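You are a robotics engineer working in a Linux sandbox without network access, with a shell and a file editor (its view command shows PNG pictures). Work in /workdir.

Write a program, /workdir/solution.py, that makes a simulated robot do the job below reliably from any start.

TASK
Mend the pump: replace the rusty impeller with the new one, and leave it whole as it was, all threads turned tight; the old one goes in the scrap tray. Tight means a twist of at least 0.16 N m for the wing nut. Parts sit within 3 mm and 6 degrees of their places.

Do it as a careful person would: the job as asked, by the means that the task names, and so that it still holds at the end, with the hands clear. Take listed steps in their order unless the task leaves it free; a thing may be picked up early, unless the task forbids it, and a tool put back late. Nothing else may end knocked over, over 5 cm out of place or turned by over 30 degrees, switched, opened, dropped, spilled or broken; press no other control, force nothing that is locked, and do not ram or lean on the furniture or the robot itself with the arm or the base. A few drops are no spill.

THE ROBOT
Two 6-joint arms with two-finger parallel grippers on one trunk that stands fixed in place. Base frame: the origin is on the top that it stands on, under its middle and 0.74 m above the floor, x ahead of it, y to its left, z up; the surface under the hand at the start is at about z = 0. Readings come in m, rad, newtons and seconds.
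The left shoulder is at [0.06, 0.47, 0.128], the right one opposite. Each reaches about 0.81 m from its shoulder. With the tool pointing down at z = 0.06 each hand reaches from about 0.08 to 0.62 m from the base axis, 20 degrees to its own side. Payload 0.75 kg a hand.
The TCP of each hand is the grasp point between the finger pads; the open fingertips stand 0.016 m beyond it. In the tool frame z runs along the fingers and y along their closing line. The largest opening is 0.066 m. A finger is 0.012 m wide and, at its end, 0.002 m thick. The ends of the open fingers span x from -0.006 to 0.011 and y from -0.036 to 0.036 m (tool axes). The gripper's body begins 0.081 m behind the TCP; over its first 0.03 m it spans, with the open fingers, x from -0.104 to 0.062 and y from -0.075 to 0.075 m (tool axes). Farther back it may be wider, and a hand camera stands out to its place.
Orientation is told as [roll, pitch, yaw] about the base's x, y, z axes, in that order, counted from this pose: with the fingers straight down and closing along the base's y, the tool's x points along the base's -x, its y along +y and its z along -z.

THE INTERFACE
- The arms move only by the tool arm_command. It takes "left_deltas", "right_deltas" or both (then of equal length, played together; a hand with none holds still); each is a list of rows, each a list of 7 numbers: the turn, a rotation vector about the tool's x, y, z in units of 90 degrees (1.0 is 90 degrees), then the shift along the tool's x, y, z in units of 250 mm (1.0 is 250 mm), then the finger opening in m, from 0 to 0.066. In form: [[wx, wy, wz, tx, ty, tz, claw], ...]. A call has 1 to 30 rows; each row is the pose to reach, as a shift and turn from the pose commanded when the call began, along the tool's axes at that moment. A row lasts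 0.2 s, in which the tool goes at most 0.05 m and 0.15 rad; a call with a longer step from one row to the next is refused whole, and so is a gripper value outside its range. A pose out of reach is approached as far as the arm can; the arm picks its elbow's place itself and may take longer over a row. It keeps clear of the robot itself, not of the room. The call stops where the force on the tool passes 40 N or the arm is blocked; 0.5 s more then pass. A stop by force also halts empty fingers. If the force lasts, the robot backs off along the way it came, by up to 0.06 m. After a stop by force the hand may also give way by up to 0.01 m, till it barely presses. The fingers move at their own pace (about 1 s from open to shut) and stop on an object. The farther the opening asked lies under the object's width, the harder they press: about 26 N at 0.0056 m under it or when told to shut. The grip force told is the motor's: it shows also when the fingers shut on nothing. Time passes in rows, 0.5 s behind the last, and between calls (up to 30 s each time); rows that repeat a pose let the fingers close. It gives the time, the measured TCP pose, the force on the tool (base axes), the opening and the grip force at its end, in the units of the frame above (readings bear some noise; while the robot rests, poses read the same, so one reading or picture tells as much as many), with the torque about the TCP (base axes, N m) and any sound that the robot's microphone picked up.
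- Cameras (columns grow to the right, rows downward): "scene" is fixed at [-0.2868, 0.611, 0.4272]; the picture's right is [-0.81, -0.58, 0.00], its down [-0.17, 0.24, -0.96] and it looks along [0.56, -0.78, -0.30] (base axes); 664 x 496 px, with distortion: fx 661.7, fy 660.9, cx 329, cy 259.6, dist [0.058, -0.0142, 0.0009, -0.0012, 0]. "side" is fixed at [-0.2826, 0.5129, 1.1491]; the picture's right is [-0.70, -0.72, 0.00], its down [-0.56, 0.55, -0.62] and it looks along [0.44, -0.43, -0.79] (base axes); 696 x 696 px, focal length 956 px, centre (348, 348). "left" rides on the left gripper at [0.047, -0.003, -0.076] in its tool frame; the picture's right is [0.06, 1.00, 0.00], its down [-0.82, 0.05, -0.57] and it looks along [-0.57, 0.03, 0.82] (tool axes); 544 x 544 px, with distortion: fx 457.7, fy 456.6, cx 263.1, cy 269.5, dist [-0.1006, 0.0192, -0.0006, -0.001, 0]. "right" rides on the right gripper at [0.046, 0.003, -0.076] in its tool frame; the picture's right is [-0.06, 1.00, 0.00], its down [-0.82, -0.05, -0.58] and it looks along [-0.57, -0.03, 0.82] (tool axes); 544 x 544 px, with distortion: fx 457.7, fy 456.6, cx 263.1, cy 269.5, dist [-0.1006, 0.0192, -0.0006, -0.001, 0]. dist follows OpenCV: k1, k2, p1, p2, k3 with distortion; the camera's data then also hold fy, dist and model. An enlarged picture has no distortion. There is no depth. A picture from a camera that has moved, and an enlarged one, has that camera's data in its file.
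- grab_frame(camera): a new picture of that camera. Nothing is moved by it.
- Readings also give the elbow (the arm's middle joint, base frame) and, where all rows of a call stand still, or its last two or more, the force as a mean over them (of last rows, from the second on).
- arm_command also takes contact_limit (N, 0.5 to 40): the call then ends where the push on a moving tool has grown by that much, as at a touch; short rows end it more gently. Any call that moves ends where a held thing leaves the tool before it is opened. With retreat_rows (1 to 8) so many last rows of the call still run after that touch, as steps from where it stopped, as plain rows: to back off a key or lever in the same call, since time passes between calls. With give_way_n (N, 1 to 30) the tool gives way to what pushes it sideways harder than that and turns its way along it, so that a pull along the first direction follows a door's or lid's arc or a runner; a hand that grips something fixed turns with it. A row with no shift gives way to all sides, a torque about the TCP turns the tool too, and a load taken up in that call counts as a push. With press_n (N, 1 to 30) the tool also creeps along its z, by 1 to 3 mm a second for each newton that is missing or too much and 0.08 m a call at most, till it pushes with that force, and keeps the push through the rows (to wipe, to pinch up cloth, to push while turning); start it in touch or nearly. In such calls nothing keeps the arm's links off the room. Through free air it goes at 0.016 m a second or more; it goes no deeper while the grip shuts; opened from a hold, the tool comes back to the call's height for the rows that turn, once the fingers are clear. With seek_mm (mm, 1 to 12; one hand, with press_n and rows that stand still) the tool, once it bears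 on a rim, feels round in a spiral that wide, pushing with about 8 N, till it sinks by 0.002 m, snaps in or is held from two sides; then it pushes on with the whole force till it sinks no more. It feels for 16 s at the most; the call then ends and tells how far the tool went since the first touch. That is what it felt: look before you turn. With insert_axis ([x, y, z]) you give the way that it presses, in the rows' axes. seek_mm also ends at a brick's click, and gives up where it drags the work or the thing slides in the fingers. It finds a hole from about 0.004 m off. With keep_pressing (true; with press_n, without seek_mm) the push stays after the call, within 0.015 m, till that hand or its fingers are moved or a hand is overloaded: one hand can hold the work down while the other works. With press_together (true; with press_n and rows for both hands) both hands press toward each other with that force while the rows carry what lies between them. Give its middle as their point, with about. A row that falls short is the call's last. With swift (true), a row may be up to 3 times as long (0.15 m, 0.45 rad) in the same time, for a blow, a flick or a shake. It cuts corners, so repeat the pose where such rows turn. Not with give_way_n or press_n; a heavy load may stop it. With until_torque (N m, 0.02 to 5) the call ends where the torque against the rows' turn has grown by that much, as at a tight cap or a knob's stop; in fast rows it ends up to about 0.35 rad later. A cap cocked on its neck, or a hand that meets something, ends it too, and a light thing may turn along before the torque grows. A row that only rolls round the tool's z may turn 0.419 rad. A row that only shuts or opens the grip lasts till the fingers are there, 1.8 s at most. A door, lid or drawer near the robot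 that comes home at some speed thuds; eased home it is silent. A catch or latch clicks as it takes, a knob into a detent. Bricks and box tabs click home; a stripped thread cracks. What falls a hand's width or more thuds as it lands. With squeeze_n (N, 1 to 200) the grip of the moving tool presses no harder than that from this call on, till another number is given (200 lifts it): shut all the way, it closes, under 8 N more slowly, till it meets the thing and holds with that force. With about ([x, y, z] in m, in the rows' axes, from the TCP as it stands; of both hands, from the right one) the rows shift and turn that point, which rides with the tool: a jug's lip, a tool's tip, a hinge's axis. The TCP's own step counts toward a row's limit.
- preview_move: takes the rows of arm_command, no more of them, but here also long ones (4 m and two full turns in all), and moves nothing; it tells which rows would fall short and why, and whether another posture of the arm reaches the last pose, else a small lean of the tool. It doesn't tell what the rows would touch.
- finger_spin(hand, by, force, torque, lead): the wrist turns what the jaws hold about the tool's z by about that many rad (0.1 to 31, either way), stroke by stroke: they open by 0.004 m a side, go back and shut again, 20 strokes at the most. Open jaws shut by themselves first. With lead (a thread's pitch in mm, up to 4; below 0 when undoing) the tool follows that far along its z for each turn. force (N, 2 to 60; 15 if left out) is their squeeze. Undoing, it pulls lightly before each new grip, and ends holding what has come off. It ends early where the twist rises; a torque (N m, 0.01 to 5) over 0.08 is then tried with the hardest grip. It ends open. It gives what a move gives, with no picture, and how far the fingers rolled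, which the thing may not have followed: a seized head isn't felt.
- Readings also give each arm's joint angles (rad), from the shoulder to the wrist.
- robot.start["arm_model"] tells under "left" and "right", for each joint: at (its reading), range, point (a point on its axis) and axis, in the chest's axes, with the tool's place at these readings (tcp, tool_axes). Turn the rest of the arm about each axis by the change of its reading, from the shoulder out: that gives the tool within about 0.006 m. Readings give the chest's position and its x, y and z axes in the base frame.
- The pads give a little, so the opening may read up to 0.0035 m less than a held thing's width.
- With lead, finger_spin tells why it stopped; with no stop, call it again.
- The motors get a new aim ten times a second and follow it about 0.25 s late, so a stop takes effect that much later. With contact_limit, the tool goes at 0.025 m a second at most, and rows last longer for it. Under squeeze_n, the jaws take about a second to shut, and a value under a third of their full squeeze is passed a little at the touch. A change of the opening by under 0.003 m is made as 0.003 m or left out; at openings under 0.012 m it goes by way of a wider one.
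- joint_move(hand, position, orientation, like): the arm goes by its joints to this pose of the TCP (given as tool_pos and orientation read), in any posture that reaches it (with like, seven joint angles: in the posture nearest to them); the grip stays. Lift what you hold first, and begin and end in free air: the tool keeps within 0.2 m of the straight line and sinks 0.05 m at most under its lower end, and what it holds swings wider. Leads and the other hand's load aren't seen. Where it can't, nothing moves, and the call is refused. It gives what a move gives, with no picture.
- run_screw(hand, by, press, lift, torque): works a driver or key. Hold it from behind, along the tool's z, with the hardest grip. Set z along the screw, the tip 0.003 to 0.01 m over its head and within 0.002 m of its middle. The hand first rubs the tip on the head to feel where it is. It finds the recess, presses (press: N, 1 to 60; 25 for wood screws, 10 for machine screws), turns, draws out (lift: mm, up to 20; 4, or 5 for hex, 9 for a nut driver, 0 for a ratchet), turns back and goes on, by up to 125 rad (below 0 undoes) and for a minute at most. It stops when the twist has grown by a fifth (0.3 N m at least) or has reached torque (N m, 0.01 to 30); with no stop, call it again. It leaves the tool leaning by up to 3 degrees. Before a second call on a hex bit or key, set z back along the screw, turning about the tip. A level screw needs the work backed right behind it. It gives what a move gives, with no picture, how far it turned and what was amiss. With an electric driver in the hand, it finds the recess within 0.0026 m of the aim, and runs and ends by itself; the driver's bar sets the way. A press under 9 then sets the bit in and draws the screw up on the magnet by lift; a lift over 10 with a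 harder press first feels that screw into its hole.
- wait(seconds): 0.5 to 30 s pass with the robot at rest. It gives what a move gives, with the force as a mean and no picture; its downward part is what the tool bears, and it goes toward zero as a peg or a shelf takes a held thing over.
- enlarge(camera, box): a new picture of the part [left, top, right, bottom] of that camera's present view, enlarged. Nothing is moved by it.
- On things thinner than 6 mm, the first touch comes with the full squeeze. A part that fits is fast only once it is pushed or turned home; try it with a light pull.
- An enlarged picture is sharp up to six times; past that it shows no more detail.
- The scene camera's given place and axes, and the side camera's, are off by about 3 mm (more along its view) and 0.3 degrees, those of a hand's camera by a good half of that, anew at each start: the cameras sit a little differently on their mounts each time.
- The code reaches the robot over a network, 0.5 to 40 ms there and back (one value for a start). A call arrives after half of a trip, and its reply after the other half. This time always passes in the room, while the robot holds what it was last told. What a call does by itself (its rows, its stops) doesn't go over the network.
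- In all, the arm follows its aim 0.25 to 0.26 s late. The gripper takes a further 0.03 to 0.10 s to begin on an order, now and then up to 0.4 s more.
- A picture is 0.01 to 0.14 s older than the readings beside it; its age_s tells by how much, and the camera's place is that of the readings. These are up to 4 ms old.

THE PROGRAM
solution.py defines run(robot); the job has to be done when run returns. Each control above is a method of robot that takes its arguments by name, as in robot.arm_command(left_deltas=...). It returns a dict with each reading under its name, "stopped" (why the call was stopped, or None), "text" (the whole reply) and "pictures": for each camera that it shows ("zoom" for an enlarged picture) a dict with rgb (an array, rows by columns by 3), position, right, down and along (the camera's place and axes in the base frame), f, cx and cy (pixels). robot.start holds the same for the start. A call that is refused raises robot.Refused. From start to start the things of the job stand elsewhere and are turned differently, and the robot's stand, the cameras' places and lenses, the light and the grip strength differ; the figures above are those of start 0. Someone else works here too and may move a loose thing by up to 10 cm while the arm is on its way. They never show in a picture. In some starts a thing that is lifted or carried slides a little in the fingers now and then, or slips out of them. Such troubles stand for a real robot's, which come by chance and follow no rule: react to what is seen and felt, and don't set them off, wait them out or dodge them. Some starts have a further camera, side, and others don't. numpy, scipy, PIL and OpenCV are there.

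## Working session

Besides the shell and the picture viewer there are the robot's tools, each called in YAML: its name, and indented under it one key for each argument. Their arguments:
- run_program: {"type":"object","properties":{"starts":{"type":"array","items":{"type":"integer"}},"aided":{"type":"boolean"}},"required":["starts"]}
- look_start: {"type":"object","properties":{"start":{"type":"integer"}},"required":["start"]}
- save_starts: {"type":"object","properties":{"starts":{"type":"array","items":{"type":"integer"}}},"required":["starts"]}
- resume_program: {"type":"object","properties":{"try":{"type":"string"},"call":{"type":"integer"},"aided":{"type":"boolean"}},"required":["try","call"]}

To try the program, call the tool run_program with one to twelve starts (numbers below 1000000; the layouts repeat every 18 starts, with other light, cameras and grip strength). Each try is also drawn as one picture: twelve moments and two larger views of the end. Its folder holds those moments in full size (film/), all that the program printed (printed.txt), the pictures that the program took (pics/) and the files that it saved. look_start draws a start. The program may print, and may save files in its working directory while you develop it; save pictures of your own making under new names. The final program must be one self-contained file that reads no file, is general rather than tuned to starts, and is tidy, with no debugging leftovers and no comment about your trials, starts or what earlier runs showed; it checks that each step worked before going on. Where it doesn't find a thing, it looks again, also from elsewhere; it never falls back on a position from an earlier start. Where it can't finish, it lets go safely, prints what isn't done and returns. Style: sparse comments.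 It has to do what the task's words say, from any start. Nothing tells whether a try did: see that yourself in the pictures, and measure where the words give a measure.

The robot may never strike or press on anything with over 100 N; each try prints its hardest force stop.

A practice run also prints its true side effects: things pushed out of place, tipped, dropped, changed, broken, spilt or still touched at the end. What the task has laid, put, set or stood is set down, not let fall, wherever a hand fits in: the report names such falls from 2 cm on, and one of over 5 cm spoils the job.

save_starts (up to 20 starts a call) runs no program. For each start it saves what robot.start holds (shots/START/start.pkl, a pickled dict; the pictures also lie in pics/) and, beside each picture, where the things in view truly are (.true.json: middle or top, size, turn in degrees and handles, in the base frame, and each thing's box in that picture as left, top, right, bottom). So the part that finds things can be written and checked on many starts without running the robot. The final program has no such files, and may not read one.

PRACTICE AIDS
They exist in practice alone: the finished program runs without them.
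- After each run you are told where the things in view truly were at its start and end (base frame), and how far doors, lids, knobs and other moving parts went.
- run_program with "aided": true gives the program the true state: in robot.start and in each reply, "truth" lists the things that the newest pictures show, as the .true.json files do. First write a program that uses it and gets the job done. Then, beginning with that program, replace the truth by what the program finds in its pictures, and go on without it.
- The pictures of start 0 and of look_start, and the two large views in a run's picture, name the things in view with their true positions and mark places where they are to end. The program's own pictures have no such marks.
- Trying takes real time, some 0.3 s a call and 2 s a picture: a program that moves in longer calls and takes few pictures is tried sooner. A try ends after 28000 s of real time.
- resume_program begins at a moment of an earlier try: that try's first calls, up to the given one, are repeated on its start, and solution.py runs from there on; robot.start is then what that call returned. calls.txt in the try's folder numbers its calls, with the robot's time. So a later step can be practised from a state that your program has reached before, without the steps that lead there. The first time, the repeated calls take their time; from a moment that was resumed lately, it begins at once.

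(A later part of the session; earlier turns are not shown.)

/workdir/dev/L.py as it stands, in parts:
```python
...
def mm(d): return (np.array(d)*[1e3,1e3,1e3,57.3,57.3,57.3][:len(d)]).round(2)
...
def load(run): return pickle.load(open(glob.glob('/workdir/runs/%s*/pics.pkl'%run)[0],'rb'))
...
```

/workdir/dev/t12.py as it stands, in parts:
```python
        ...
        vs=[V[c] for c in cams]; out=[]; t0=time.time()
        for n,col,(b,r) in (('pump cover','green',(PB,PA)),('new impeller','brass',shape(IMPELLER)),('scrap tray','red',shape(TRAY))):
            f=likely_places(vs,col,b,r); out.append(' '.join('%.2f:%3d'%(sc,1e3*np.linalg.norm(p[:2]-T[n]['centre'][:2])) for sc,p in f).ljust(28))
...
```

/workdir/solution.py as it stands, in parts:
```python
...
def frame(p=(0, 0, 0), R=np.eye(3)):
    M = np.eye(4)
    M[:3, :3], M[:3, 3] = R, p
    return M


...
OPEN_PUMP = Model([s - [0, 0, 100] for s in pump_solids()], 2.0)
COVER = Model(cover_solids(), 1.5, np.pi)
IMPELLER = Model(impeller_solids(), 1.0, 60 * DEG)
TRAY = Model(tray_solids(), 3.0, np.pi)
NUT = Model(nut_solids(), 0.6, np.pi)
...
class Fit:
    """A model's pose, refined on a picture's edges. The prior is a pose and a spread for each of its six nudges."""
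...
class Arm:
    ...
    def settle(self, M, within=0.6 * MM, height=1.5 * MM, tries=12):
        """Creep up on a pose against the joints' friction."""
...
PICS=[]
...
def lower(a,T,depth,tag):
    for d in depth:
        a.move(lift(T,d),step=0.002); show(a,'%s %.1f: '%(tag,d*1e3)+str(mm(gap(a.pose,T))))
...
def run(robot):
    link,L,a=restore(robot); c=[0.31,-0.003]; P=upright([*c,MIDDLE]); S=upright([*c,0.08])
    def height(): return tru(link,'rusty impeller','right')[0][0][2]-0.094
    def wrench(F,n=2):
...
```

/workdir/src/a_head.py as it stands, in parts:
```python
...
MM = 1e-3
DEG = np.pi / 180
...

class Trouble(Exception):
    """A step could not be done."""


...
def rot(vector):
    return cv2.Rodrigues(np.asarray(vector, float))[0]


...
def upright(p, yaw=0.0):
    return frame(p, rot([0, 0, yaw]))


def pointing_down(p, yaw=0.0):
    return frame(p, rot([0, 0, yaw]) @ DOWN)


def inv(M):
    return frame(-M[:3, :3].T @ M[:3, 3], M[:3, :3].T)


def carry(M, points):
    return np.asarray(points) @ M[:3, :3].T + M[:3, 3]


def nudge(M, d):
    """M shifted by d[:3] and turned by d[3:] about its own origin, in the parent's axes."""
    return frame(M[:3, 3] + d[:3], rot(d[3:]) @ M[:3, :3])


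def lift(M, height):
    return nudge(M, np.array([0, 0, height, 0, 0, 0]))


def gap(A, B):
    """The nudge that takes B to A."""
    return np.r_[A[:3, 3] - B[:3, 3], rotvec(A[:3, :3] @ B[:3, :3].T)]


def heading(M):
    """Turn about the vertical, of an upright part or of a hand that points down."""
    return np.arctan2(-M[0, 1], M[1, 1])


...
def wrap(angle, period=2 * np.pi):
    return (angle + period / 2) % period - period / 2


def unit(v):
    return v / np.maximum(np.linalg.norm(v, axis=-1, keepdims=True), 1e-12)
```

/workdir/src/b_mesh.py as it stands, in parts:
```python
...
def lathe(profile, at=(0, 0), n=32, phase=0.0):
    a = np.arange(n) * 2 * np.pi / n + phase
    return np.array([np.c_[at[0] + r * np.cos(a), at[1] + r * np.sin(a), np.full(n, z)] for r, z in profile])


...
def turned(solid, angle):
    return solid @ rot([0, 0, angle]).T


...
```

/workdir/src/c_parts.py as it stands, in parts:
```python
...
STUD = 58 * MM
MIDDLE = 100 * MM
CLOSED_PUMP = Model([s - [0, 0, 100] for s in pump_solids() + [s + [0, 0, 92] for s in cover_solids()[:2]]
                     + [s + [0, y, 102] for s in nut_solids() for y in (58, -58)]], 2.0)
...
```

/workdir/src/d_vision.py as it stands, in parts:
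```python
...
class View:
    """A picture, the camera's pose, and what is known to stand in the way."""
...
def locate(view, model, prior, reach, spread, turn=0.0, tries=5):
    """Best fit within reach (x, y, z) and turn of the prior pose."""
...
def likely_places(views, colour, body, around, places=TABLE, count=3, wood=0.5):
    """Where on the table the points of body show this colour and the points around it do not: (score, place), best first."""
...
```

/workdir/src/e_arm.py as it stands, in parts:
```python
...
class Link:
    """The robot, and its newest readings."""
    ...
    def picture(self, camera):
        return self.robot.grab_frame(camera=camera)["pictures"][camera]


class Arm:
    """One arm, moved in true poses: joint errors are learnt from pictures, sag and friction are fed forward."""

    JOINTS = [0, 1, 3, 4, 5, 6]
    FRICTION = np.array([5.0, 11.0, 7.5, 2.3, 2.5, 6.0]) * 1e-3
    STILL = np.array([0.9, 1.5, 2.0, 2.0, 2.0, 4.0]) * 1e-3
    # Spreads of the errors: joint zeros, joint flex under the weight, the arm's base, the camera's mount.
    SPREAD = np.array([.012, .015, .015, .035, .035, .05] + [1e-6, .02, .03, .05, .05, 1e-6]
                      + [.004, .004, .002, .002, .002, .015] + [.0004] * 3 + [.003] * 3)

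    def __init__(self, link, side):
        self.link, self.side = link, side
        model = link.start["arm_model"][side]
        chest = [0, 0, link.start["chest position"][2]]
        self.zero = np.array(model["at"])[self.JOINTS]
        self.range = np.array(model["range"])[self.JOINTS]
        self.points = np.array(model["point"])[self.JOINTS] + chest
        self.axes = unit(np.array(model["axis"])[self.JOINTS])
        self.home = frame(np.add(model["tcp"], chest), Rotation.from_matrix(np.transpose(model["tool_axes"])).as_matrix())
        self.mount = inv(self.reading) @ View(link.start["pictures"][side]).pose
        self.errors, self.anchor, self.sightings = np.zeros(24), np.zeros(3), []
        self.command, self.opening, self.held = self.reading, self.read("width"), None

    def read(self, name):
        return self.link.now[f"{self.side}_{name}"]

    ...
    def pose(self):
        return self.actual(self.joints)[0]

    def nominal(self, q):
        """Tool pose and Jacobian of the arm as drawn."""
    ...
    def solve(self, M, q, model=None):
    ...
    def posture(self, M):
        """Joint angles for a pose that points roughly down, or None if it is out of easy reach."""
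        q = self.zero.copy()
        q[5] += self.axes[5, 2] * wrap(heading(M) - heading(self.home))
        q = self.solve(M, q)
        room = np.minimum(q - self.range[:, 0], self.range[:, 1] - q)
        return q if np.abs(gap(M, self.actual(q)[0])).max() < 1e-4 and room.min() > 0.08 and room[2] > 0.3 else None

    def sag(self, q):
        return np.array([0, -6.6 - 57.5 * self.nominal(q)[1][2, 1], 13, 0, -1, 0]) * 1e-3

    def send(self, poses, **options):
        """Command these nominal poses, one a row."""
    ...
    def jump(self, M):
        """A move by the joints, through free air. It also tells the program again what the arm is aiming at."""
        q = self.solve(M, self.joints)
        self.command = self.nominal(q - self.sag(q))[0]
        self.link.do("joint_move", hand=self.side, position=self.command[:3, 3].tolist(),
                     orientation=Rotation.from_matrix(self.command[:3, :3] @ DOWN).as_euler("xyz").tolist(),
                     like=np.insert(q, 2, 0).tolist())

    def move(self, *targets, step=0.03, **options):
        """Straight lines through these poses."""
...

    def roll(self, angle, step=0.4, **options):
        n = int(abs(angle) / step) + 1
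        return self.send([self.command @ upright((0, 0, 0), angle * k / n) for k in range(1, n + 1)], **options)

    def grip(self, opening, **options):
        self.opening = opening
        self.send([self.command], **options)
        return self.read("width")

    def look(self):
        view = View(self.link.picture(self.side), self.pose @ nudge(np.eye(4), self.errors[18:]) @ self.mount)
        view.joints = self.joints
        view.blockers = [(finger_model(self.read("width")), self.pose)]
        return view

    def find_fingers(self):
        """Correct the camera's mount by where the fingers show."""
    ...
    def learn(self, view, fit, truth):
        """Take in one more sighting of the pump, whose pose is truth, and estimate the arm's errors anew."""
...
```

```bash
cd /workdir && python3 - <<'EOF'
s=open('src/a_head.py').read()
s=s.replace('''class Trouble(Exception):
    """A step could not be done."""
''','''class Trouble(Exception):
    """A step went wrong."""
''')
open('src/a_head.py','w').write(s)
s=open('src/e_arm.py').read()
s=s.replace('''    STILL = np''','''    STIFFNESS = np.array([43, 230, 200, 10, 37, 10.4])
    STILL = np''')
s=s.replace("[.004, .004, .002, .002, .002, .015]","[.008, .008, .002, .002, .002, .02]")
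s=s.replace('''        self.link, self.side = link, side
''','''        self.link, self.side, self.sign = link, side, 1 if side == "left" else -1
''')
s=s.replace('''    def roll(self,''','''    def bearing(self, force=0.0, twist=0.0, shift=np.zeros(6)):
        """The command under which the hand, where it stands, pulls up with this force and twists about the vertical."""
        q = self.joints
        J = self.nominal(q)[1]
        return self.nominal(q - self.sag(q) + J.T @ [0, 0, force, 0, 0, twist] / self.STIFFNESS + np.linalg.solve(J, shift))[0]

    def bear(self, force=0.0, twist=0.0, rows=2):
        """Push, pull or twist for a moment; gives how the hand moved."""
        before = self.pose
        self.send([self.bearing(force, twist)] * rows)
        return gap(self.pose, before)

    def roll(self,''')
open('src/e_arm.py','w').write(s)
EOF
cat > src/f_bench.py <<'EOF'


# ---------------------------------------------------------------- the bench

def board(across, heights):
    """Points on the leaning leaflet; the origin is the middle of its foot."""
    return np.array([(0.57 * z, y, z) for y in across for z in heights])


def hand_points(opening):
    """Corners of the fingers and of the gripper's body, in the tool's axes."""
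    fingers = [(x, side * (opening / 2 + y), z) for side in (1, -1)
               for x, y, z in ((0, .002, .016), (.009, .002, .016), (-.017, .023, -.028), (.017, .023, -.028))]
    rail = [(x, y, -.068) for x in (-.03, .03) for y in np.linspace(-.075, .075, 7)]
    body = [(x, y, z) for x, z in ((.065, -.066), (-.06, -.088), (-.09, -.088), (-.12, -.088)) for y in (-.035, 0, .035)]
    return np.array(fingers + rail + body)


class Part:
    """A loose thing: how it looks, how it is gripped, and where it was last seen."""

    def __init__(self, name, model, colour, height=0.0, width=0.0, opening=0.0, seat=None):
        self.name, self.model, self.colour = name, model, colour
        self.height, self.width, self.opening = height, width, opening
        self.seat, self.pose, self.seated = seat, seat, seat is not None
        self.arm, self.grip = None, None
        spans = np.linalg.norm(model.points[:, :2], axis=1)
        self.radius, self.top = spans.max(), model.points[:, 2].max()
        self.body = model.points[np.linspace(0, len(spans) - 1, 50).astype(int)] * [0.8, 0.8, 1]
        self.around = lathe([(1.2 * self.radius + 0.012, self.top / 2)], n=20)[0]


class Bench:
    """What stands where, and moves that keep clear of it."""

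    def __init__(self, robot):
        self.link = Link(robot)
        self.arms = [Arm(self.link, side) for side in ("left", "right")]
        self.parts, self.pump, self.leaflet, self.working = [], None, None, None

    def fixed_views(self):
        return [View(self.link.picture(name)) for name in ("scene", "side") if name in self.link.start["pictures"]]

    def open_table(self):
        """Places that are neither under the leaflet nor behind it."""
        if self.leaflet is None:
            return TABLE
        x, y, _ = carry(inv(self.leaflet), TABLE).T
        return TABLE[(x < -0.01) | (np.abs(y) > 0.22 + 0.5 * x)]

    def obstacles(self, but=None):
        """Upright cylinders: x, y, radius, top."""
        rows = [(0, 0, .06, .12), (.06, .47, .11, .13), (.06, -.47, .11, .13)]
        if self.pump is not None:
            shape = np.array([(0, 0, .045, .126), (0, STUD, .02, .125), (0, -STUD, .02, .125), (-.04, 0, .026, .05)]
                             + [(x, -.022, .013, .097) for x in (.05, .07, .088)]
                             + [(x, y, .035, .009) for x in (-.028, .028) for y in (-.034, .034)])
            rows += np.c_[carry(self.pump, shape[:, :3] * [1, 1, 0])[:, :2], shape[:, 2:]].tolist()
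        if self.leaflet is not None:
            rows += [(x, y, .025, z) for x, y, z in carry(self.leaflet, board(np.linspace(-.21, .21, 13), np.arange(.04, .28, .045)))]
        rows += [(*p.pose[:2, 3], p.radius, p.pose[2, 3] + p.top) for p in self.parts
                 if p is not but and p.pose is not None and not p.seated and p.arm is None]
        return np.array(rows)

    def clearance(self, points, but=None):
        """Distance of each point from the nearest obstacle."""
        things = self.obstacles(but)
        aside = np.linalg.norm(points[..., None, :2] - things[:, :2], axis=-1) - things[:, 2]
        return np.maximum(aside, points[..., None, 2] - things[:, 3]).min(-1)

    @staticmethod
    def yaw_of(arm, M):
        """Heading within the three quarters of a turn that this wrist has."""
        middle = -arm.sign * np.pi / 4
        return middle + wrap(heading(M) - middle)

    @staticmethod
    def reaches(arm, point, heights=(0.0, 0.045)):
        return all(arm.posture(pointing_down(point + [0, 0, h], -arm.sign * np.pi / 4)) is not None for h in heights)

    def nearest(self, point):
        return self.arms[int(point[1] < 0)]

    def best_yaw(self, arm, point, opening, but=None, base=0.0, period=15 * DEG):
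        """Of the headings base + k * period, one that leaves the hand room and the wrist at ease."""
        yaws = np.array([base + k * period for k in range(-int(7 / period), int(7 / period) + 1)])
        yaws = yaws[np.abs(yaws + arm.sign * np.pi / 4) < 136 * DEG]
        room = [self.clearance(carry(pointing_down(point, yaw), hand_points(opening)), but) for yaw in yaws]
        return yaws[np.argmin(np.exp(-np.array(room) / 0.008).sum(1) + 0.1 * np.abs(yaws + arm.sign * 0.3))]

    def within_reach(self, arm, M):
        """The pose, drawn toward the shoulder as far as needed."""
        for _ in range(40):
            if arm.posture(M) is not None:
                break
            M = nudge(M, np.r_[0.01 * unit(arm.points[0, :2] - M[:2, 3]), 0, 0, 0, 0])
        return M

    def travel(self, arm, M):
        """Go to a pose in free air by the lowest way that is clear, with the other arm out of the way."""
        if self.working not in (None, arm):
            self.park(self.working)
        self.working = arm
        shape = hand_points(arm.read("width"))
        if arm.held:
            shape = np.vstack([shape, carry(arm.held.grip, lathe([(arm.held.radius, 0), (0.5 * arm.held.radius, 0)], n=10).reshape(-1, 3))])
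        ends = [arm.pose, M]
        yaws = [self.yaw_of(arm, end) for end in ends]
        need = min(0.018, *(self.clearance(carry(end, shape)).min() - 0.001 for end in ends))
        for height in np.arange(0.05 - carry(pointing_down((0, 0, 0)), shape)[:, 2].min(), 0.21, 0.012):
            first, last = (self.within_reach(arm, lift(end, max(height - end[2, 3], 0))) for end in ends)
            way = [pointing_down(first[:3, 3] * (1 - k) + last[:3, 3] * k, np.interp(k, (0, 1), yaws)) for k in np.linspace(0, 1, 25)]
            if self.clearance(np.array([carry(W, shape) for W in way])).min() > need:
                break
        if not arm.move(first, way[12], last, M):
            raise Trouble(f"the {arm.side} arm was stopped on its way")

    def park(self, arm):
        self.working = None
        self.travel(arm, pointing_down((0.22, 0.38 * arm.sign, 0.2)))
        self.working = None

    def watch(self, arm, point, height, yaw):
        """A picture of a point, from a hand at this height."""
        back = 0.4 * (height - point[2]) * rot([0, 0, yaw])[:, 0]
        self.travel(arm, self.within_reach(arm, pointing_down(point * [1, 1, 0] - back + [0, 0, height], yaw)))
        return arm.look()

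    def free_spot(self, part, arms):
        """A place on the table, well away from everything, that these arms reach."""
        places = self.open_table()[::5]
        room = self.clearance(places, part) - part.radius
        away = np.linalg.norm(places - self.pump[:3, 3] * [1, 1, 0], axis=1)
        reach = np.array([np.linalg.norm(places[:, :2] - arm.points[0, :2], axis=1) for arm in arms])
        worth = np.minimum(room, 0.09) - 0.2 * away - 0.5 * np.maximum(reach.max(0) - 0.48, 0) - 0.1 * np.maximum(places[:, 0] - 0.25, 0)
        allowed = (room > 0.012) & (reach.max(0) < 0.575) & (reach.min(0) > 0.2) & (places[:, 0] > 0.08)
        if not allowed.any():
            raise Trouble(f"no free place for the {part.name}")
        return places[allowed][np.argmax(worth[allowed])]

    def survey(self):
        """Find the leaflet and the pump, from more places if need be."""
        fixed = [View(picture) for name, picture in self.link.start["pictures"].items() if name not in ("left", "right")]
        hands = [View(self.link.start["pictures"][arm.side]) for arm in self.arms]
        for arm in self.arms:
            arm.jump(pointing_down((0.2, 0.2 * arm.sign, 0.25), -0.3 * arm.sign))
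            hands.append(arm.look())
            arm.move(pointing_down((0.22, 0.38 * arm.sign, 0.22)))
        fixed += self.fixed_views()
        across = np.linspace(-.2, .2, 11)
        face, front = board(across, (.008, .02, .06, .14, .24)), np.array([(x, y, 0) for y in across for x in (-.01, -.025)])
        found = [(score, upright(place, yaw)) for yaw in np.arange(-.5, .51, .1) for score, place in
                 likely_places(fixed[:len(fixed) // 2] + hands, "grey", turned(face, yaw), turned(front, yaw), TABLE[::3], 1, 2)]
        self.leaflet = max(found, key=lambda f: f[0])[1] if found else None
        body = np.vstack(lathe([(.055, .006), (.03, .03), (.03, .05), (.03, .075)], n=10))
        best = None
        for _, place in likely_places(fixed + hands, "green", body, lathe([(.11, 0)], n=20)[0], self.open_table()):
            for view in fixed + hands:
                fit = locate(view, CLOSED_PUMP, upright(place + [0, 0, MIDDLE]), (.06, .06, 0), [.1, .1, .003, .005, .005, 1], 0.5)
                if fit.share > 0.7 and (best is None or fit.score > best.score):
                    best = fit
                if best is not None and best.score > 0.3:
                    break
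            if best is not None and best.score > 0.3:
                break
        if best is None or best.score < 0.2:
            raise Trouble("the pump was not found")
        self.pump = upright((*best.pose[:2, 3], MIDDLE), heading(best.pose))
        return fixed + hands

    def calibrate(self, arm):
        """Look at the pump from several sides, till the arm's model and the pictures agree."""
        arm.grip(0)
        arm.grip(0.04)
        arm.find_fingers()
        arm.grip(0.066)
        stations = [(-.03, .05, .22, 0), (-.03, .06, .2, -.9), (0, .03, .18, .6), (-.01, .04, .17, 0), (-.03, .06, .165, -1.4),
                    (-.05, .02, .19, -.4), (0, .07, .17, -1.1), (-.04, 0, .175, .3)]
        for x, y, z, yaw in stations:
            self.travel(arm, self.within_reach(arm, pointing_down(self.pump[:3, 3] + [x, y * arm.sign, z - MIDDLE], yaw * arm.sign)))
            view, rough = arm.look(), len(arm.sightings) < 2
            spread = [.02] * 3 + [.1] * 3
            fit = locate(view, CLOSED_PUMP, self.pump, (.024, .024, .012) if rough else (.006, .006, .004), spread, 0.1 if rough else 0.03)
            fit = Fit(view, CLOSED_PUMP, fit.pose, self.pump, spread, (9, 6, 4, 3, 2, 1.5))
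            note("calibrate", arm.side, fit, self.pump)
            if fit.score > 0.27:
                arm.learn(view, fit, self.pump)
                if len(arm.sightings) >= 5 and np.linalg.norm(gap(fit.pose, self.pump)[:3]) < 2 * MM:
                    return
        raise Trouble(f"the {arm.side} hand's camera does not make out the pump")
EOF
cat > dev/t13.py <<'EOF'
exec(open('/workdir/dev/L.py').read()); exec(open('/workdir/src/f_bench.py').read())
body = np.vstack(lathe([(.055, .006), (.03, .03), (.03, .05), (.03, .075)], n=10))
for s in range(18):
    st=pickle.load(open(f'shots/{s}/start.pkl','rb')); V={c:View(p) for c,p in st['pictures'].items()}
    T={x['name']:x for c in V for x in json.load(open(f'shots/{s}/pics/000_{c}.true.json'))['things']}; P=upright([*T['pump cover']['centre'][:2],MIDDLE])
    for c in ('scene','side'):
        out=[]; t0=time.time()
        for _,place in likely_places([V[c]],'green',body,lathe([(.11,0)],n=20)[0],count=2):
            f=locate(V[c],CLOSED_PUMP,upright(place+[0,0,MIDDLE]),(.06,.06,0),[.1,.1,.003,.005,.005,1],0.5)
            out.append('%.2f %.2f %s'%(f.score,f.share,mm(gap(f.pose,P))[[0,1,2,5]].round(1)))
        print(s,c,*out,'%.1f'%(time.time()-t0))
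EOF
python3 dev/t13.py
```

```text
0 scene 0.39 1.00 [ 1.  -9.2 -0.5 -0.3] 0.39 1.00 [ 1.  -9.1 -0.4 -0.3] 1.7
0 side 0.40 1.00 [-0.9 -4.6 -0.7 -0.3] 0.12 1.00 [ 262.8 -103.8   -0.2    0.6] 1.9
1 scene 0.36 1.00 [-1.3  2.2 -3.5  0.2] 0.36 1.00 [-1.2  2.1 -3.6  0.2] 1.7
1 side 0.39 1.00 [ 1.2  0.5 -0.3 -0.2] 0.10 1.00 [227.2 123.7   0.4 -19.3] 1.7
2 scene 0.43 1.00 [-0.2 10.3 -0.7  0.6] 0.43 1.00 [-0.3 10.3 -0.7  0.6] 1.6
2 side 0.41 1.00 [ 1.9  5.  -1.5 -0.1] 0.12 1.00 [170.6 -24.9  -0.   -2.9] 1.7
3 scene 0.43 1.00 [ 1.2 -1.1 -2.  -0.2] 0.43 1.00 [ 1.2 -1.1 -2.  -0.2] 1.6
3 side 0.45 1.00 [ 2.4 -4.8 -3.   0. ] 0.10 1.00 [ 279.4 -113.2    0.2   -5.7] 1.8
4 scene 0.42 1.00 [ 1.9 -0.4 -0.7  0.1] 0.12 1.00 [279.9  98.4  -0.6 -28.7] 1.6
4 side 0.38 1.00 [ 5.1 11.3  0.6 -0.1] 0.14 1.00 [276.9 115.2  -0.   -6.6] 1.1
5 scene 0.39 1.00 [ 5.8 -0.3 -4.1  0.2] 0.39 1.00 [ 5.6 -0.2 -4.   0.2] 1.0
5 side 0.40 1.00 [-6.3 -0.2  0.6  0.2] 0.15 0.32 [287.7 172.9  -0.  -14.8] 0.9
6 scene 0.32 1.00 [-1.8 -3.2 -3.4  0.2] 0.32 1.00 [-1.6 -3.4 -3.5  0.2] 1.0
6 side 0.40 1.00 [ 0.2  2.4 -2.3  0.1] 0.11 1.00 [246.4 218.3  -0.3  14.7] 1.1
7 scene 0.37 1.00 [ 3.5 -2.3  0.4 -0.4] 0.12 1.00 [309.8  90.3   0.2 -22.4] 1.0
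7 side 0.38 1.00 [ 0.8 -4.7  0.1 -0.1] 0.13 1.00 [380.4 172.1   0.2 -19.4] 1.0
8 scene 0.40 1.00 [ 2.1  4.9  1.  -0.1] 0.11 1.00 [ -4.4 -25.7   0.1  -7.8] 1.0
8 side 0.39 1.00 [-3.7  3.8 -0.7  0. ] 0.13 1.00 [249.7 -31.4   0.1  19.9] 1.0
9 scene 0.37 1.00 [-1.5  2.6 -2.  -0.2] 0.37 1.00 [-1.5  2.6 -2.  -0.2] 1.0
9 side 0.43 1.00 [-1.3 -4.  -1.2 -0.1] 0.13 1.00 [372.4 387.6  -0.1 -25.7] 1.1
10 scene 0.38 1.00 [ 3.  -5.5 -5.9  0.4] 0.11 1.00 [ 236.7 -183.1   -0.4    5. ] 1.0
10 side 0.41 1.00 [ 1.3 -3.1 -1.6  0. ] 0.13 0.94 [367.  181.4   0.4 -10.6] 1.1
11 scene 0.41 1.00 [ 9.4  1.8  4.  -0.2] 0.41 1.00 [ 9.3  1.7  4.  -0.2] 1.1
11 side 0.44 1.00 [-0.8 -4.4 -3.6  0. ] 0.16 0.24 [365.5 -30.8  -0.   26.6] 1.0
12 scene 0.41 1.00 [ 5.9 -5.2  0.6  0.1] 0.41 1.00 [ 5.9 -5.1  0.7  0.1] 1.6
12 side 0.45 1.00 [-2.3 -1.6 -2.   0. ] 0.11 1.00 [23.5  5.4 -1.7 26.7] 1.8
13 scene 0.39 1.00 [ 2.  -1.2 -0.1 -0.3] 0.39 1.00 [ 1.9 -1.1 -0.1 -0.3] 1.1
13 side 0.42 1.00 [-3.5  0.4 -1.   0. ] 0.22 0.04 [210.4 205.7  -0.  -22. ] 0.8
14 scene 0.40 1.00 [12.1  1.9 -3.8  0.4] 0.13 1.00 [240.7  27.    0.5   9.3] 1.7
14 side 0.44 1.00 [-1.1 -1.3 -0.1  0. ] 0.13 1.00 [226.2  82.5  -0.1  -1. ] 1.8
15 scene 0.39 1.00 [ 1.3 -0.4 -4.8  0.2] 0.39 1.00 [ 1.2 -0.3 -4.7  0.2] 1.1
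15 side 0.45 1.00 [-2.7 -1.4 -3.7 -0.1] 1.0
16 scene 0.37 1.00 [ 0.9  4.1 -2.3 -0.3] 0.11 1.00 [ -1.3 -48.4   0.8  -1.8] 1.3
16 side 0.39 1.00 [ 3.4  0.6 -1.2  0. ] 0.09 1.00 [248.5  32.6  -0.1   4.6] 1.3
17 scene 0.39 1.00 [ 8.6 -1.2 -2.7 -0.2] 0.11 1.00 [495.2 451.7  -0.   -5.2] 1.6
17 side 0.14 1.00 [369.9 145.1  -0.1  -6.6] 0.41 1.00 [ 3.1  2.6 -1.2  0.2] 1.8
```

```bash
cd /workdir && python3 - <<'EOF'
s=open('src/f_bench.py').read()
a=s.index('    def survey(self):'); b=s.index('    def calibrate(self')
s=s[:a]+'''    def find_leaflet(self, views):
        across = np.linspace(-.2, .2, 11)
        face, front = board(across, (.008, .02, .06, .14, .24)), np.array([(x, y, 0) for y in across for x in (-.01, -.025)])
        found = [(score, upright(place, yaw)) for yaw in np.arange(-.5, .51, .1)
                 for score, place in likely_places(views, "grey", turned(face, yaw), turned(front, yaw), TABLE[::3], 1, 2)]
        self.leaflet = max(found, key=lambda f: f[0])[1] if found else None

    def find_pump(self, views):
        body = np.vstack(lathe([(.055, .006), (.03, .03), (.03, .05), (.03, .075)], n=10))
        for turn in (0.5, np.pi):
            for view in views:
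                for _, place in likely_places([view], "green", body, lathe([(.11, 0)], n=20)[0], count=2):
                    fit = locate(view, CLOSED_PUMP, upright(place + [0, 0, MIDDLE]), (.06, .06, 0), [.1, .1, .003, .005, .005, 1], turn)
                    if fit.score > 0.27 and fit.share > 0.7:
                        return upright((*fit.pose[:2, 3], MIDDLE), heading(fit.pose))
        return None

    def survey(self):
        """Find the leaflet and the pump; gives the pictures that were used."""
        pictures = self.link.start["pictures"]
        views = [View(pictures[name]) for name in ("side", "scene", "left", "right") if name in pictures]
        self.find_leaflet(views)
        self.pump = self.find_pump(views)
        for arm in self.arms:
            arm.jump(pointing_down((0.22, 0.38 * arm.sign, 0.22)))
        for arm, y in zip(self.arms * 2, (0.1, -0.1, 0.2, -0.2)):
            if self.pump is None:
                self.travel(arm, self.within_reach(arm, pointing_down((0.15, y, 0.25), -2 * y)))
                self.pump = self.find_pump([arm.look()] + self.fixed_views())
        if self.pump is None:
            raise Trouble("the pump was not found")
        return views

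'''+s[b:]
open('src/f_bench.py','w').write(s)
EOF
cat > src/g_hand.py <<'EOF'


# ---------------------------------------------------------------- finding, picking up, setting down

class Handling(Bench):
    STANDING = [.01, .01, .0012, .004, .004, 1]
    IN_HAND = [.003, .0007, .003, .03, .1, .2]

    def scenery(self, but):
        """Things that may hide a part."""
        return [(OPEN_PUMP, self.pump)] + [(p.model, p.pose) for p in self.parts if p.seated and p is not but]

    def hints(self, views, part):
        """Places where the part's colour shows and nothing else is known to stand, the likeliest first."""
        places = self.open_table()
        known = [(0, 0, .07), (*self.pump[:2, 3], .06)] + [(*p.pose[:2, 3], .7 * p.radius) for p in self.parts
                                                          if p is not part and p.pose is not None and p.colour == part.colour and p.arm is None]
        for x, y, radius in known:
            places = places[np.hypot(places[:, 0] - x, places[:, 1] - y) > radius]
        found = likely_places(views, part.colour, part.body, part.around, places, wood=0.3)
        if part.pose is not None:
            found.sort(key=lambda f: max(np.linalg.norm(f[1] - part.pose[:3, 3]) - 0.11, 0) - 0.2 * f[0])
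        return [place for _, place in found]

    def arm_for(self, point, wanted=None):
        for arm in [wanted or self.nearest(point)] + self.arms:
            if self.reaches(arm, point):
                return arm
        return self.nearest(point)

    def inspect(self, part, place, wanted=None):
        """Look for the part from close above this place. Gives the arm that saw it, and the picture."""
        for _ in range(3):
            point = place * [1, 1, 0] + [0, 0, part.height]
            arm = self.arm_for(point, wanted)
            if arm.held is None and arm.opening < 0.06:
                arm.grip(0.066)
            yaw = self.best_yaw(arm, point, part.opening, part)
            view = self.watch(arm, point, 0.05 + 1.2 * part.radius, yaw)
            view.blockers += self.scenery(part)
            guesses = [place] + [p for p in self.hints([view], part) if np.linalg.norm(p - place) < 0.12][:1]
            for guess, reach in zip(guesses, (0.01, 0.012 + 0.25 * part.radius)):
                fit = locate(view, part.model, upright(guess * [1, 1, 0]), (reach, reach, 0), self.STANDING, np.pi)
                note("inspect", part.name, fit, upright(place))
                if fit.score > 0.25 and fit.share > 0.4:
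                    guesses[1:] = [fit.pose[:3, 3]]
                    if np.linalg.norm(fit.pose[:2, 3] - place[:2]) < 0.02:
                        self.keep(part, fit.pose)
                        return arm, view
                    break
            if len(guesses) < 2 or np.linalg.norm(guesses[1] - place) < 0.01:
                break
            place = guesses[1]
        return None, view

    @staticmethod
    def keep(part, pose):
        """Note where a part stands; of its like turns, the one nearest to the last known."""
        was = 0 if part.pose is None else heading(part.pose)
        part.pose = upright(pose[:3, 3], was + wrap(heading(pose) - was, part.model.period))

    def guesses(self, part, wanted):
        """Where to look: where it was, where the fixed cameras see its colour, then where the hands do."""
        if part.pose is not None:
            yield part.pose[:3, 3]
            arm = self.arm_for(part.pose[:3, 3], wanted)
            yield from self.hints([self.watch(arm, part.pose[:3, 3], 0.2, -0.3 * arm.sign)] + self.fixed_views(), part)
        for x, y in ((.2, .1), (.2, .3), (.4, .1), (.4, .3)):
            for arm in self.arms:
                yield from self.hints([self.watch(arm, np.array([x, y * arm.sign, 0]), 0.2, -0.8 * arm.sign)], part)[:2]

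    def find(self, part, wanted=None):
        tried = []
        for place in self.guesses(part, wanted):
            if all(np.linalg.norm(place - old) > 0.015 for old in tried[1:]):
                tried.append(place)
                arm, _ = self.inspect(part, place, wanted)
                if arm:
                    return arm
        raise Trouble(f"the {part.name} was not found")

    def close_on(self, arm, part, yaw, depth=0.0):
        """Bring the open fingers down round the part, and shut them."""
        goal = pointing_down(part.pose[:3, 3] + [0, 0, part.height - depth], yaw)
        above = lift(goal, part.top - part.height + depth + 0.024)
        self.travel(arm, above)
        arm.grip(part.opening)
        arm.settle(above, 1.2 * MM, 3 * MM, tries=4)
        arm.move(goal, step=0.008)
        arm.settle(goal, 0.7 * MM, 1 * MM, tries=6)
        self.shut(arm, part)

    def shut(self, arm, part):
        width = arm.grip(0)
        note("shut", part.name, width)
        if abs(width - part.width) > 0.0025:
            arm.grip(part.opening)
            arm.move(lift(arm.pose, 0.035))
            raise Trouble(f"the fingers missed the {part.name}")
        arm.held, part.arm, part.grip = part, arm, inv(arm.pose) @ part.pose
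        part.grip[1, 3] = 0

    def let_go(self, arm, rise=0.04):
        part = arm.held
        part.pose, part.arm, arm.held = arm.pose @ part.grip, None, None
        arm.bear()
        arm.grip(part.opening)
        if rise:
            arm.move(lift(arm.pose, rise), step=0.012)

    def check_grip(self, arm):
        """See how the part sits in the fingers now; gives the picture."""
        part, view, tool = arm.held, arm.look(), arm.pose
        spread = np.r_[np.abs(tool[:3, :3]) @ self.IN_HAND[:3], np.abs(tool[:3, :3]) @ self.IN_HAND[3:]]
        prior = tool @ part.grip
        fit = locate(view, part.model, prior, (.003, .003, .003), spread, 0.25)
        note("grip", part.name, fit, prior)
        if fit.score > 0.2:
            part.grip = inv(tool) @ fit.pose
        view.blockers.append((part.model, tool @ part.grip))
        return view

    def pick_up(self, part, wanted=None):
        arm = self.find(part, wanted)
        point = part.pose[:3, 3] + [0, 0, part.height]
        turns = (heading(part.pose), np.pi) if part.model is NUT else ()
        self.close_on(arm, part, self.best_yaw(arm, point, part.opening, part, *turns))
        arm.move(lift(arm.pose, 0.02), step=0.01)
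        self.check_grip(arm)
        return arm

    def holding_at(self, arm, point, yaw):
        """The pose of the held part at this point, upright, with the hand at about this heading."""
        return upright(point, yaw + heading(pointing_down((0, 0, 0)) @ arm.held.grip))

    def set_down(self, arm, point, rise=0.025):
        part = arm.held
        pose = self.holding_at(arm, point, self.best_yaw(arm, point + [0, 0, part.height], part.opening, part))
        self.travel(arm, lift(pose @ inv(part.grip), rise))
        self.check_grip(arm)
        goal = pose @ inv(part.grip)
        arm.move(lift(goal, 0.006), lift(goal, -0.002), step=0.006)
        for _ in range(4):
            if arm.bear(-6)[2] > -0.6 * MM:
                break
        note("set down", part.name, gap(arm.pose, goal))
        self.let_go(arm, part.top + 0.012)
        part.pose = upright(part.pose[:3, 3] * [1, 1, 0] + [0, 0, point[2]], heading(part.pose))

    def put_aside(self, arm, arms=None):
        self.set_down(arm, self.free_spot(arm.held, arms or [arm]))

    def fetch(self, part, arm):
        """Get the part into this hand, by way of the table if only the other one reaches it."""
        for _ in range(4):
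            holder = part.arm or self.pick_up(part, arm)
            if holder is arm:
                return
            self.put_aside(holder, self.arms)
        raise Trouble(f"the {part.name} is out of reach")
EOF
cat > src/h_job.py <<'EOF'


# ---------------------------------------------------------------- the job

class Job(Handling):
    PITCH = 1.25 * MM

    def prepare(self):
        views = self.survey()
        on_pump = lambda y, z: self.pump @ frame((0, y, z - MIDDLE))
        self.nuts = [Part(f"{side} wing nut", NUT, "grey", .018, .0157, .048, on_pump(y, .102))
                     for side, y in (("left", STUD), ("right", -STUD))]
        self.cover = Part("cover", COVER, "grey", .029, .0291, .05, on_pump(0, .092))
        self.old = Part("rusty impeller", IMPELLER, "rust", .029, .0173, .034, on_pump(0, .08))
        self.new = Part("new impeller", IMPELLER, "brass", .029, .0175, .036)
        self.tray = Part("scrap tray", TRAY, "red", .03, 0, .036)
        self.new.seat = self.old.seat
        self.parts = self.nuts + [self.cover, self.old, self.new, self.tray]
        for part in (self.tray, self.new):
            part.pose = next((upright(place) for place in self.hints(views, part)), None)
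        for arm in self.arms:
            self.calibrate(arm)

    def fitter(self, part):
        """The arm whose shoulder is nearer to the part's seat."""
        return min(self.arms, key=lambda arm: np.linalg.norm(arm.points[0, :2] - part.seat[:2, 3]))

    def look_at_seat(self, arm, part, yaw, spread):
        if arm.opening < 0.06:
            arm.grip(0.066)
        view = self.watch(arm, part.pose[:3, 3] + [0, 0, 0.01], part.pose[2, 3] + 0.055 + 0.6 * part.radius, yaw)
        view.blockers += [(OPEN_PUMP, self.pump)] if part.model is IMPELLER else []
        fit = locate(view, part.model, part.pose, (.001, .001, spread), [.0005, .0005, spread, .01, .01, 1], np.pi)
        note("seat", part.name, fit, part.seat)
        return fit

    def regrip(self, arm, nut, yaw):
        """With the fingers open round the nut: turn them to this heading, and shut them."""
        arm.roll(self.yaw_of(arm, arm.pose) - yaw)
        arm.settle(pointing_down(nut.pose[:3, 3] + [0, 0, nut.height], yaw), 0.8 * MM, 1 * MM, tries=3)
        self.shut(arm, nut)

    def is_caught(self, arm):
        """A light pull on the nut."""
        start = arm.pose
        rise = arm.bear(11, rows=3)[2]
        note("pull", rise)
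        if rise < 2.5 * MM:
            arm.bear()
        return rise < 2.5 * MM

    def undo(self, nut):
        arm = self.fitter(nut)
        fit = self.look_at_seat(arm, nut, -0.3 * arm.sign, 0.002)
        if fit.score < 0.2:
            raise Trouble(f"the {nut.name} does not show")
        nut.pose = upright(nut.pose[:3, 3], heading(fit.pose))
        middle = -arm.sign * np.pi / 4
        yaw = middle - np.pi / 2 + wrap(heading(nut.pose) - middle + np.pi / 2, np.pi)
        self.close_on(arm, nut, yaw + np.pi * (arm.side == "left"))
        self.let_go(arm, 0)
        for stroke in range(24):
            nut.pose = upright(nut.seat[:3, 3] + [0, 0, stroke * self.PITCH / 2], yaw)
            self.regrip(arm, nut, yaw)
            arm.roll(-np.pi)
            if stroke >= 8 and not self.is_caught(arm):
                break
            self.let_go(arm, 0)
        else:
            raise Trouble(f"the {nut.name} does not come off")
        nut.seated, nut.strokes = False, stroke + 1
        arm.move(lift(arm.pose, 0.015), step=0.006)
        self.check_grip(arm)
        self.put_aside(arm)

    def uncover(self):
        arm, cover = self.fitter(self.cover), self.cover
        self.close_on(arm, cover, self.best_yaw(arm, cover.seat[:3, 3] + [0, 0, cover.height], cover.opening))
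        cover.seated = False
        arm.move(lift(arm.pose, 0.035), step=0.005)
        self.check_grip(arm)
        self.put_aside(arm)
EOF
cat > dev/h.py <<'EOF'


import pickle,time,base64,zlib
np.set_printoptions(linewidth=200,suppress=True,precision=2)
LOG=[]; PICS=[]; STATES={}; DEV=dict(calls=0,truth={},job=None)
def mm(d): return (np.array(d)*[1e3,1e3,1e3,57.3,57.3,57.3][:len(d)]).round(1)
def _things(r):
    t=r.get('truth'); return (t['things'] if isinstance(t,dict) else t) or []
def truepose(name,near=None):
    j=DEV['job']; key={'cover':'pump cover'}.get(name,'wing nut' if 'nut' in name else name); c=[x for x in DEV['truth'] if x['name']==key and 'centre' in x]
    if not c: return None
    off=DEV.get('off',np.zeros(3))
    x=min(c,key=lambda x:np.linalg.norm(np.array(x['centre'])+off-near[:3,3]))
    return upright(np.array(x['centre'])+off-[0,0,{'wing nut':.0111,'pump cover':.017}.get(key,.014)],(x['yaw']+(0 if 'tray' in key else 90))*DEG),x['tilt']
def note(*a):
    out=[]
    for i,x in enumerate(a):
        if isinstance(x,Fit):
            out.append('score %.2f share %.2f %s'%(x.score,x.share,mm(gap(x.pose,a[i+1]))))
            t=truepose(a[1],x.pose) if DEV['truth'] else None
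            if PICS: PICS[-1].setdefault('fits',[]).append((a[0],a[1],x.pose,a[i+1],x.score))
            if t: d=mm(gap(x.pose,t[0])); d[5]=wrap(d[5],60 if 'imp' in a[1] else 180); out.append('| true %s tilt %s'%(d,t[1]))
            break
        out.append(str(mm(x)) if isinstance(x,np.ndarray) else '%.4f'%x if isinstance(x,float) else str(x))
    print('[%d]'%DEV['calls'],*out)
_do=Link.do
def do(self,control,**k):
    r=_do(self,control,**k); DEV['calls']+=1
    j=DEV['job']; e={x:y for x,y in r.items() if x not in('pictures','truth')}; e['n']=DEV['calls']; e['k']=k; e['control']=control
    if j: e['pose']={a.side:a.pose for a in j.arms if a.side+'_deltas' in k}
    LOG.append(e)
    if r['stopped']: print('[%d] STOP'%DEV['calls'],r['stopped'])
    for l in r['text'].split('\n'):
        if 'sound' in l.lower(): print('[%d]'%DEV['calls'],l)
    return r
Link.do=do
def picture(self,camera):
    r=self.robot.grab_frame(camera=camera); DEV['calls']+=1; DEV['truth']=_things(r); p=r['pictures'][camera]
    q=dict(p); q['rgb']=None; q['jpg']=cv2.imencode('.png',p['rgb'])[1]
    PICS.append(dict(n=DEV['calls'],h=camera,pic=q,truth=DEV['truth'])); return p
Link.picture=picture
_look=Arm.look
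def look(self):
    v=_look(self); PICS[-1].update(cam=v.pose,tool=self.pose,w=self.read('width'),held=self.held and (self.held.name,self.held.grip)); return v
Arm.look=look
def show(a,tag=''):
    r=a.link.now; P=a.pose
    print('[%d]'%DEV['calls'],tag,(P[:3,3]*1e3).round(1),'yaw %.1f'%(heading(P)*57.3),'F',a.read('contact_force'),'T',a.read('torque'),'w',a.read('width'),a.read('grip_force'))
MODELS=dict(NUT=NUT,COVER=COVER,IMPELLER=IMPELLER,TRAY=TRAY)
import io
class _P(pickle.Pickler):
    def persistent_id(s,o):
        if isinstance(o,Link): return 'link'
        if isinstance(o,Model): return [k for k,v in globals().items() if v is o and k.isupper()][0]
        if isinstance(o,type) and o.__name__ in('Arm','Part'): return o.__name__
def checkpoint(job,name):
    b=io.BytesIO(); _P(b).dump((job.__dict__,DEV.get('off'))); STATES[name]=(DEV['calls'],b.getvalue()); print('[%d] ==== %s, t=%.0f'%(DEV['calls'],name,job.link.now['time_s']))
def restore(robot,blob,calls):
    job=Job.__new__(Job); link=Link(robot); DEV['calls']=calls; link.do('wait',seconds=0.5)
    class U(pickle.Unpickler):
        def persistent_load(s,i): return link if i=='link' else globals()[i]
    d,DEV['off']=U(io.BytesIO(zlib.decompress(base64.b64decode(blob)))).load(); job.__dict__.update(d); DEV['job']=job; return job
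def offset(job,robot):
    c=[x for x in _things(robot.start) if x['name']=='pump cover']
    if c: DEV['off']=(job.pump[:3,3]-c[0]['centre'])*[1,1,0]; print('offset',mm(DEV['off']),heading(job.pump)*57.3)
def dump(): pickle.dump((PICS,dict(log=LOG,states=STATES,off=DEV.get('off'),pump=DEV['job'].pump)),open('pics.pkl','wb'))
def guarded(f):
    def run(robot):
        try: f(robot)
        except Exception:
            import traceback; print(traceback.format_exc())
        dump()
    return run
EOF
cat > dev/state.py <<'EOF'
import sys,pickle,glob,base64,zlib
run,name=sys.argv[1:3]
L,k=pickle.load(open(glob.glob('/workdir/runs/%s*/pics.pkl'%run)[0],'rb'))
print({a:b[0] for a,b in k['states'].items()})
n,b=k['states'][name]
open('/workdir/dev/st.py','w').write('\nBLOB,CALLS="%s",%d\n'%(base64.b64encode(zlib.compress(b)).decode(),n)); print('resume at',n)
EOF
cat > mk.sh <<'EOF'
#!/bin/bash
cd /workdir; cat src/[a-h]_*.py "$@" > solution.py; python3 -m py_compile solution.py
EOF
cat > dev/e5.py <<'EOF'
@guarded
def run(robot):
    job=DEV['job']=Job(robot); job.prepare(); offset(job,robot); checkpoint(job,'ready')
    for nut in job.nuts: job.undo(nut); print('strokes',nut.strokes); checkpoint(job,nut.name)
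    job.uncover(); checkpoint(job,'open')
    old=job.old; a=job.fitter(old); job.look_at_seat(a,old,-0.3*a.sign,0.002)
    yaw=-a.sign*30*DEG
    job.close_on(a,old,yaw,0.0015); show(a,'gripped'); z0=a.pose[2,3]; F=8
    for k in range(30):
        dz=a.bear(F,rows=3)[2]; a.look(); h=truepose(old.name,old.seat)[0][2,3]-0.08; show(a,'F %d hand %.1f imp %.1f'%(F,(a.pose[2,3]-z0)*1e3,h*1e3))
        if dz<0.0007: F+=2
        if h>0.008 or a.pose[2,3]-z0-h>0.006 or F>32: break
    a.bear(); checkpoint(job,'pulled')
EOF
./mk.sh dev/h.py dev/e5.py
```

```text
(no output)
```

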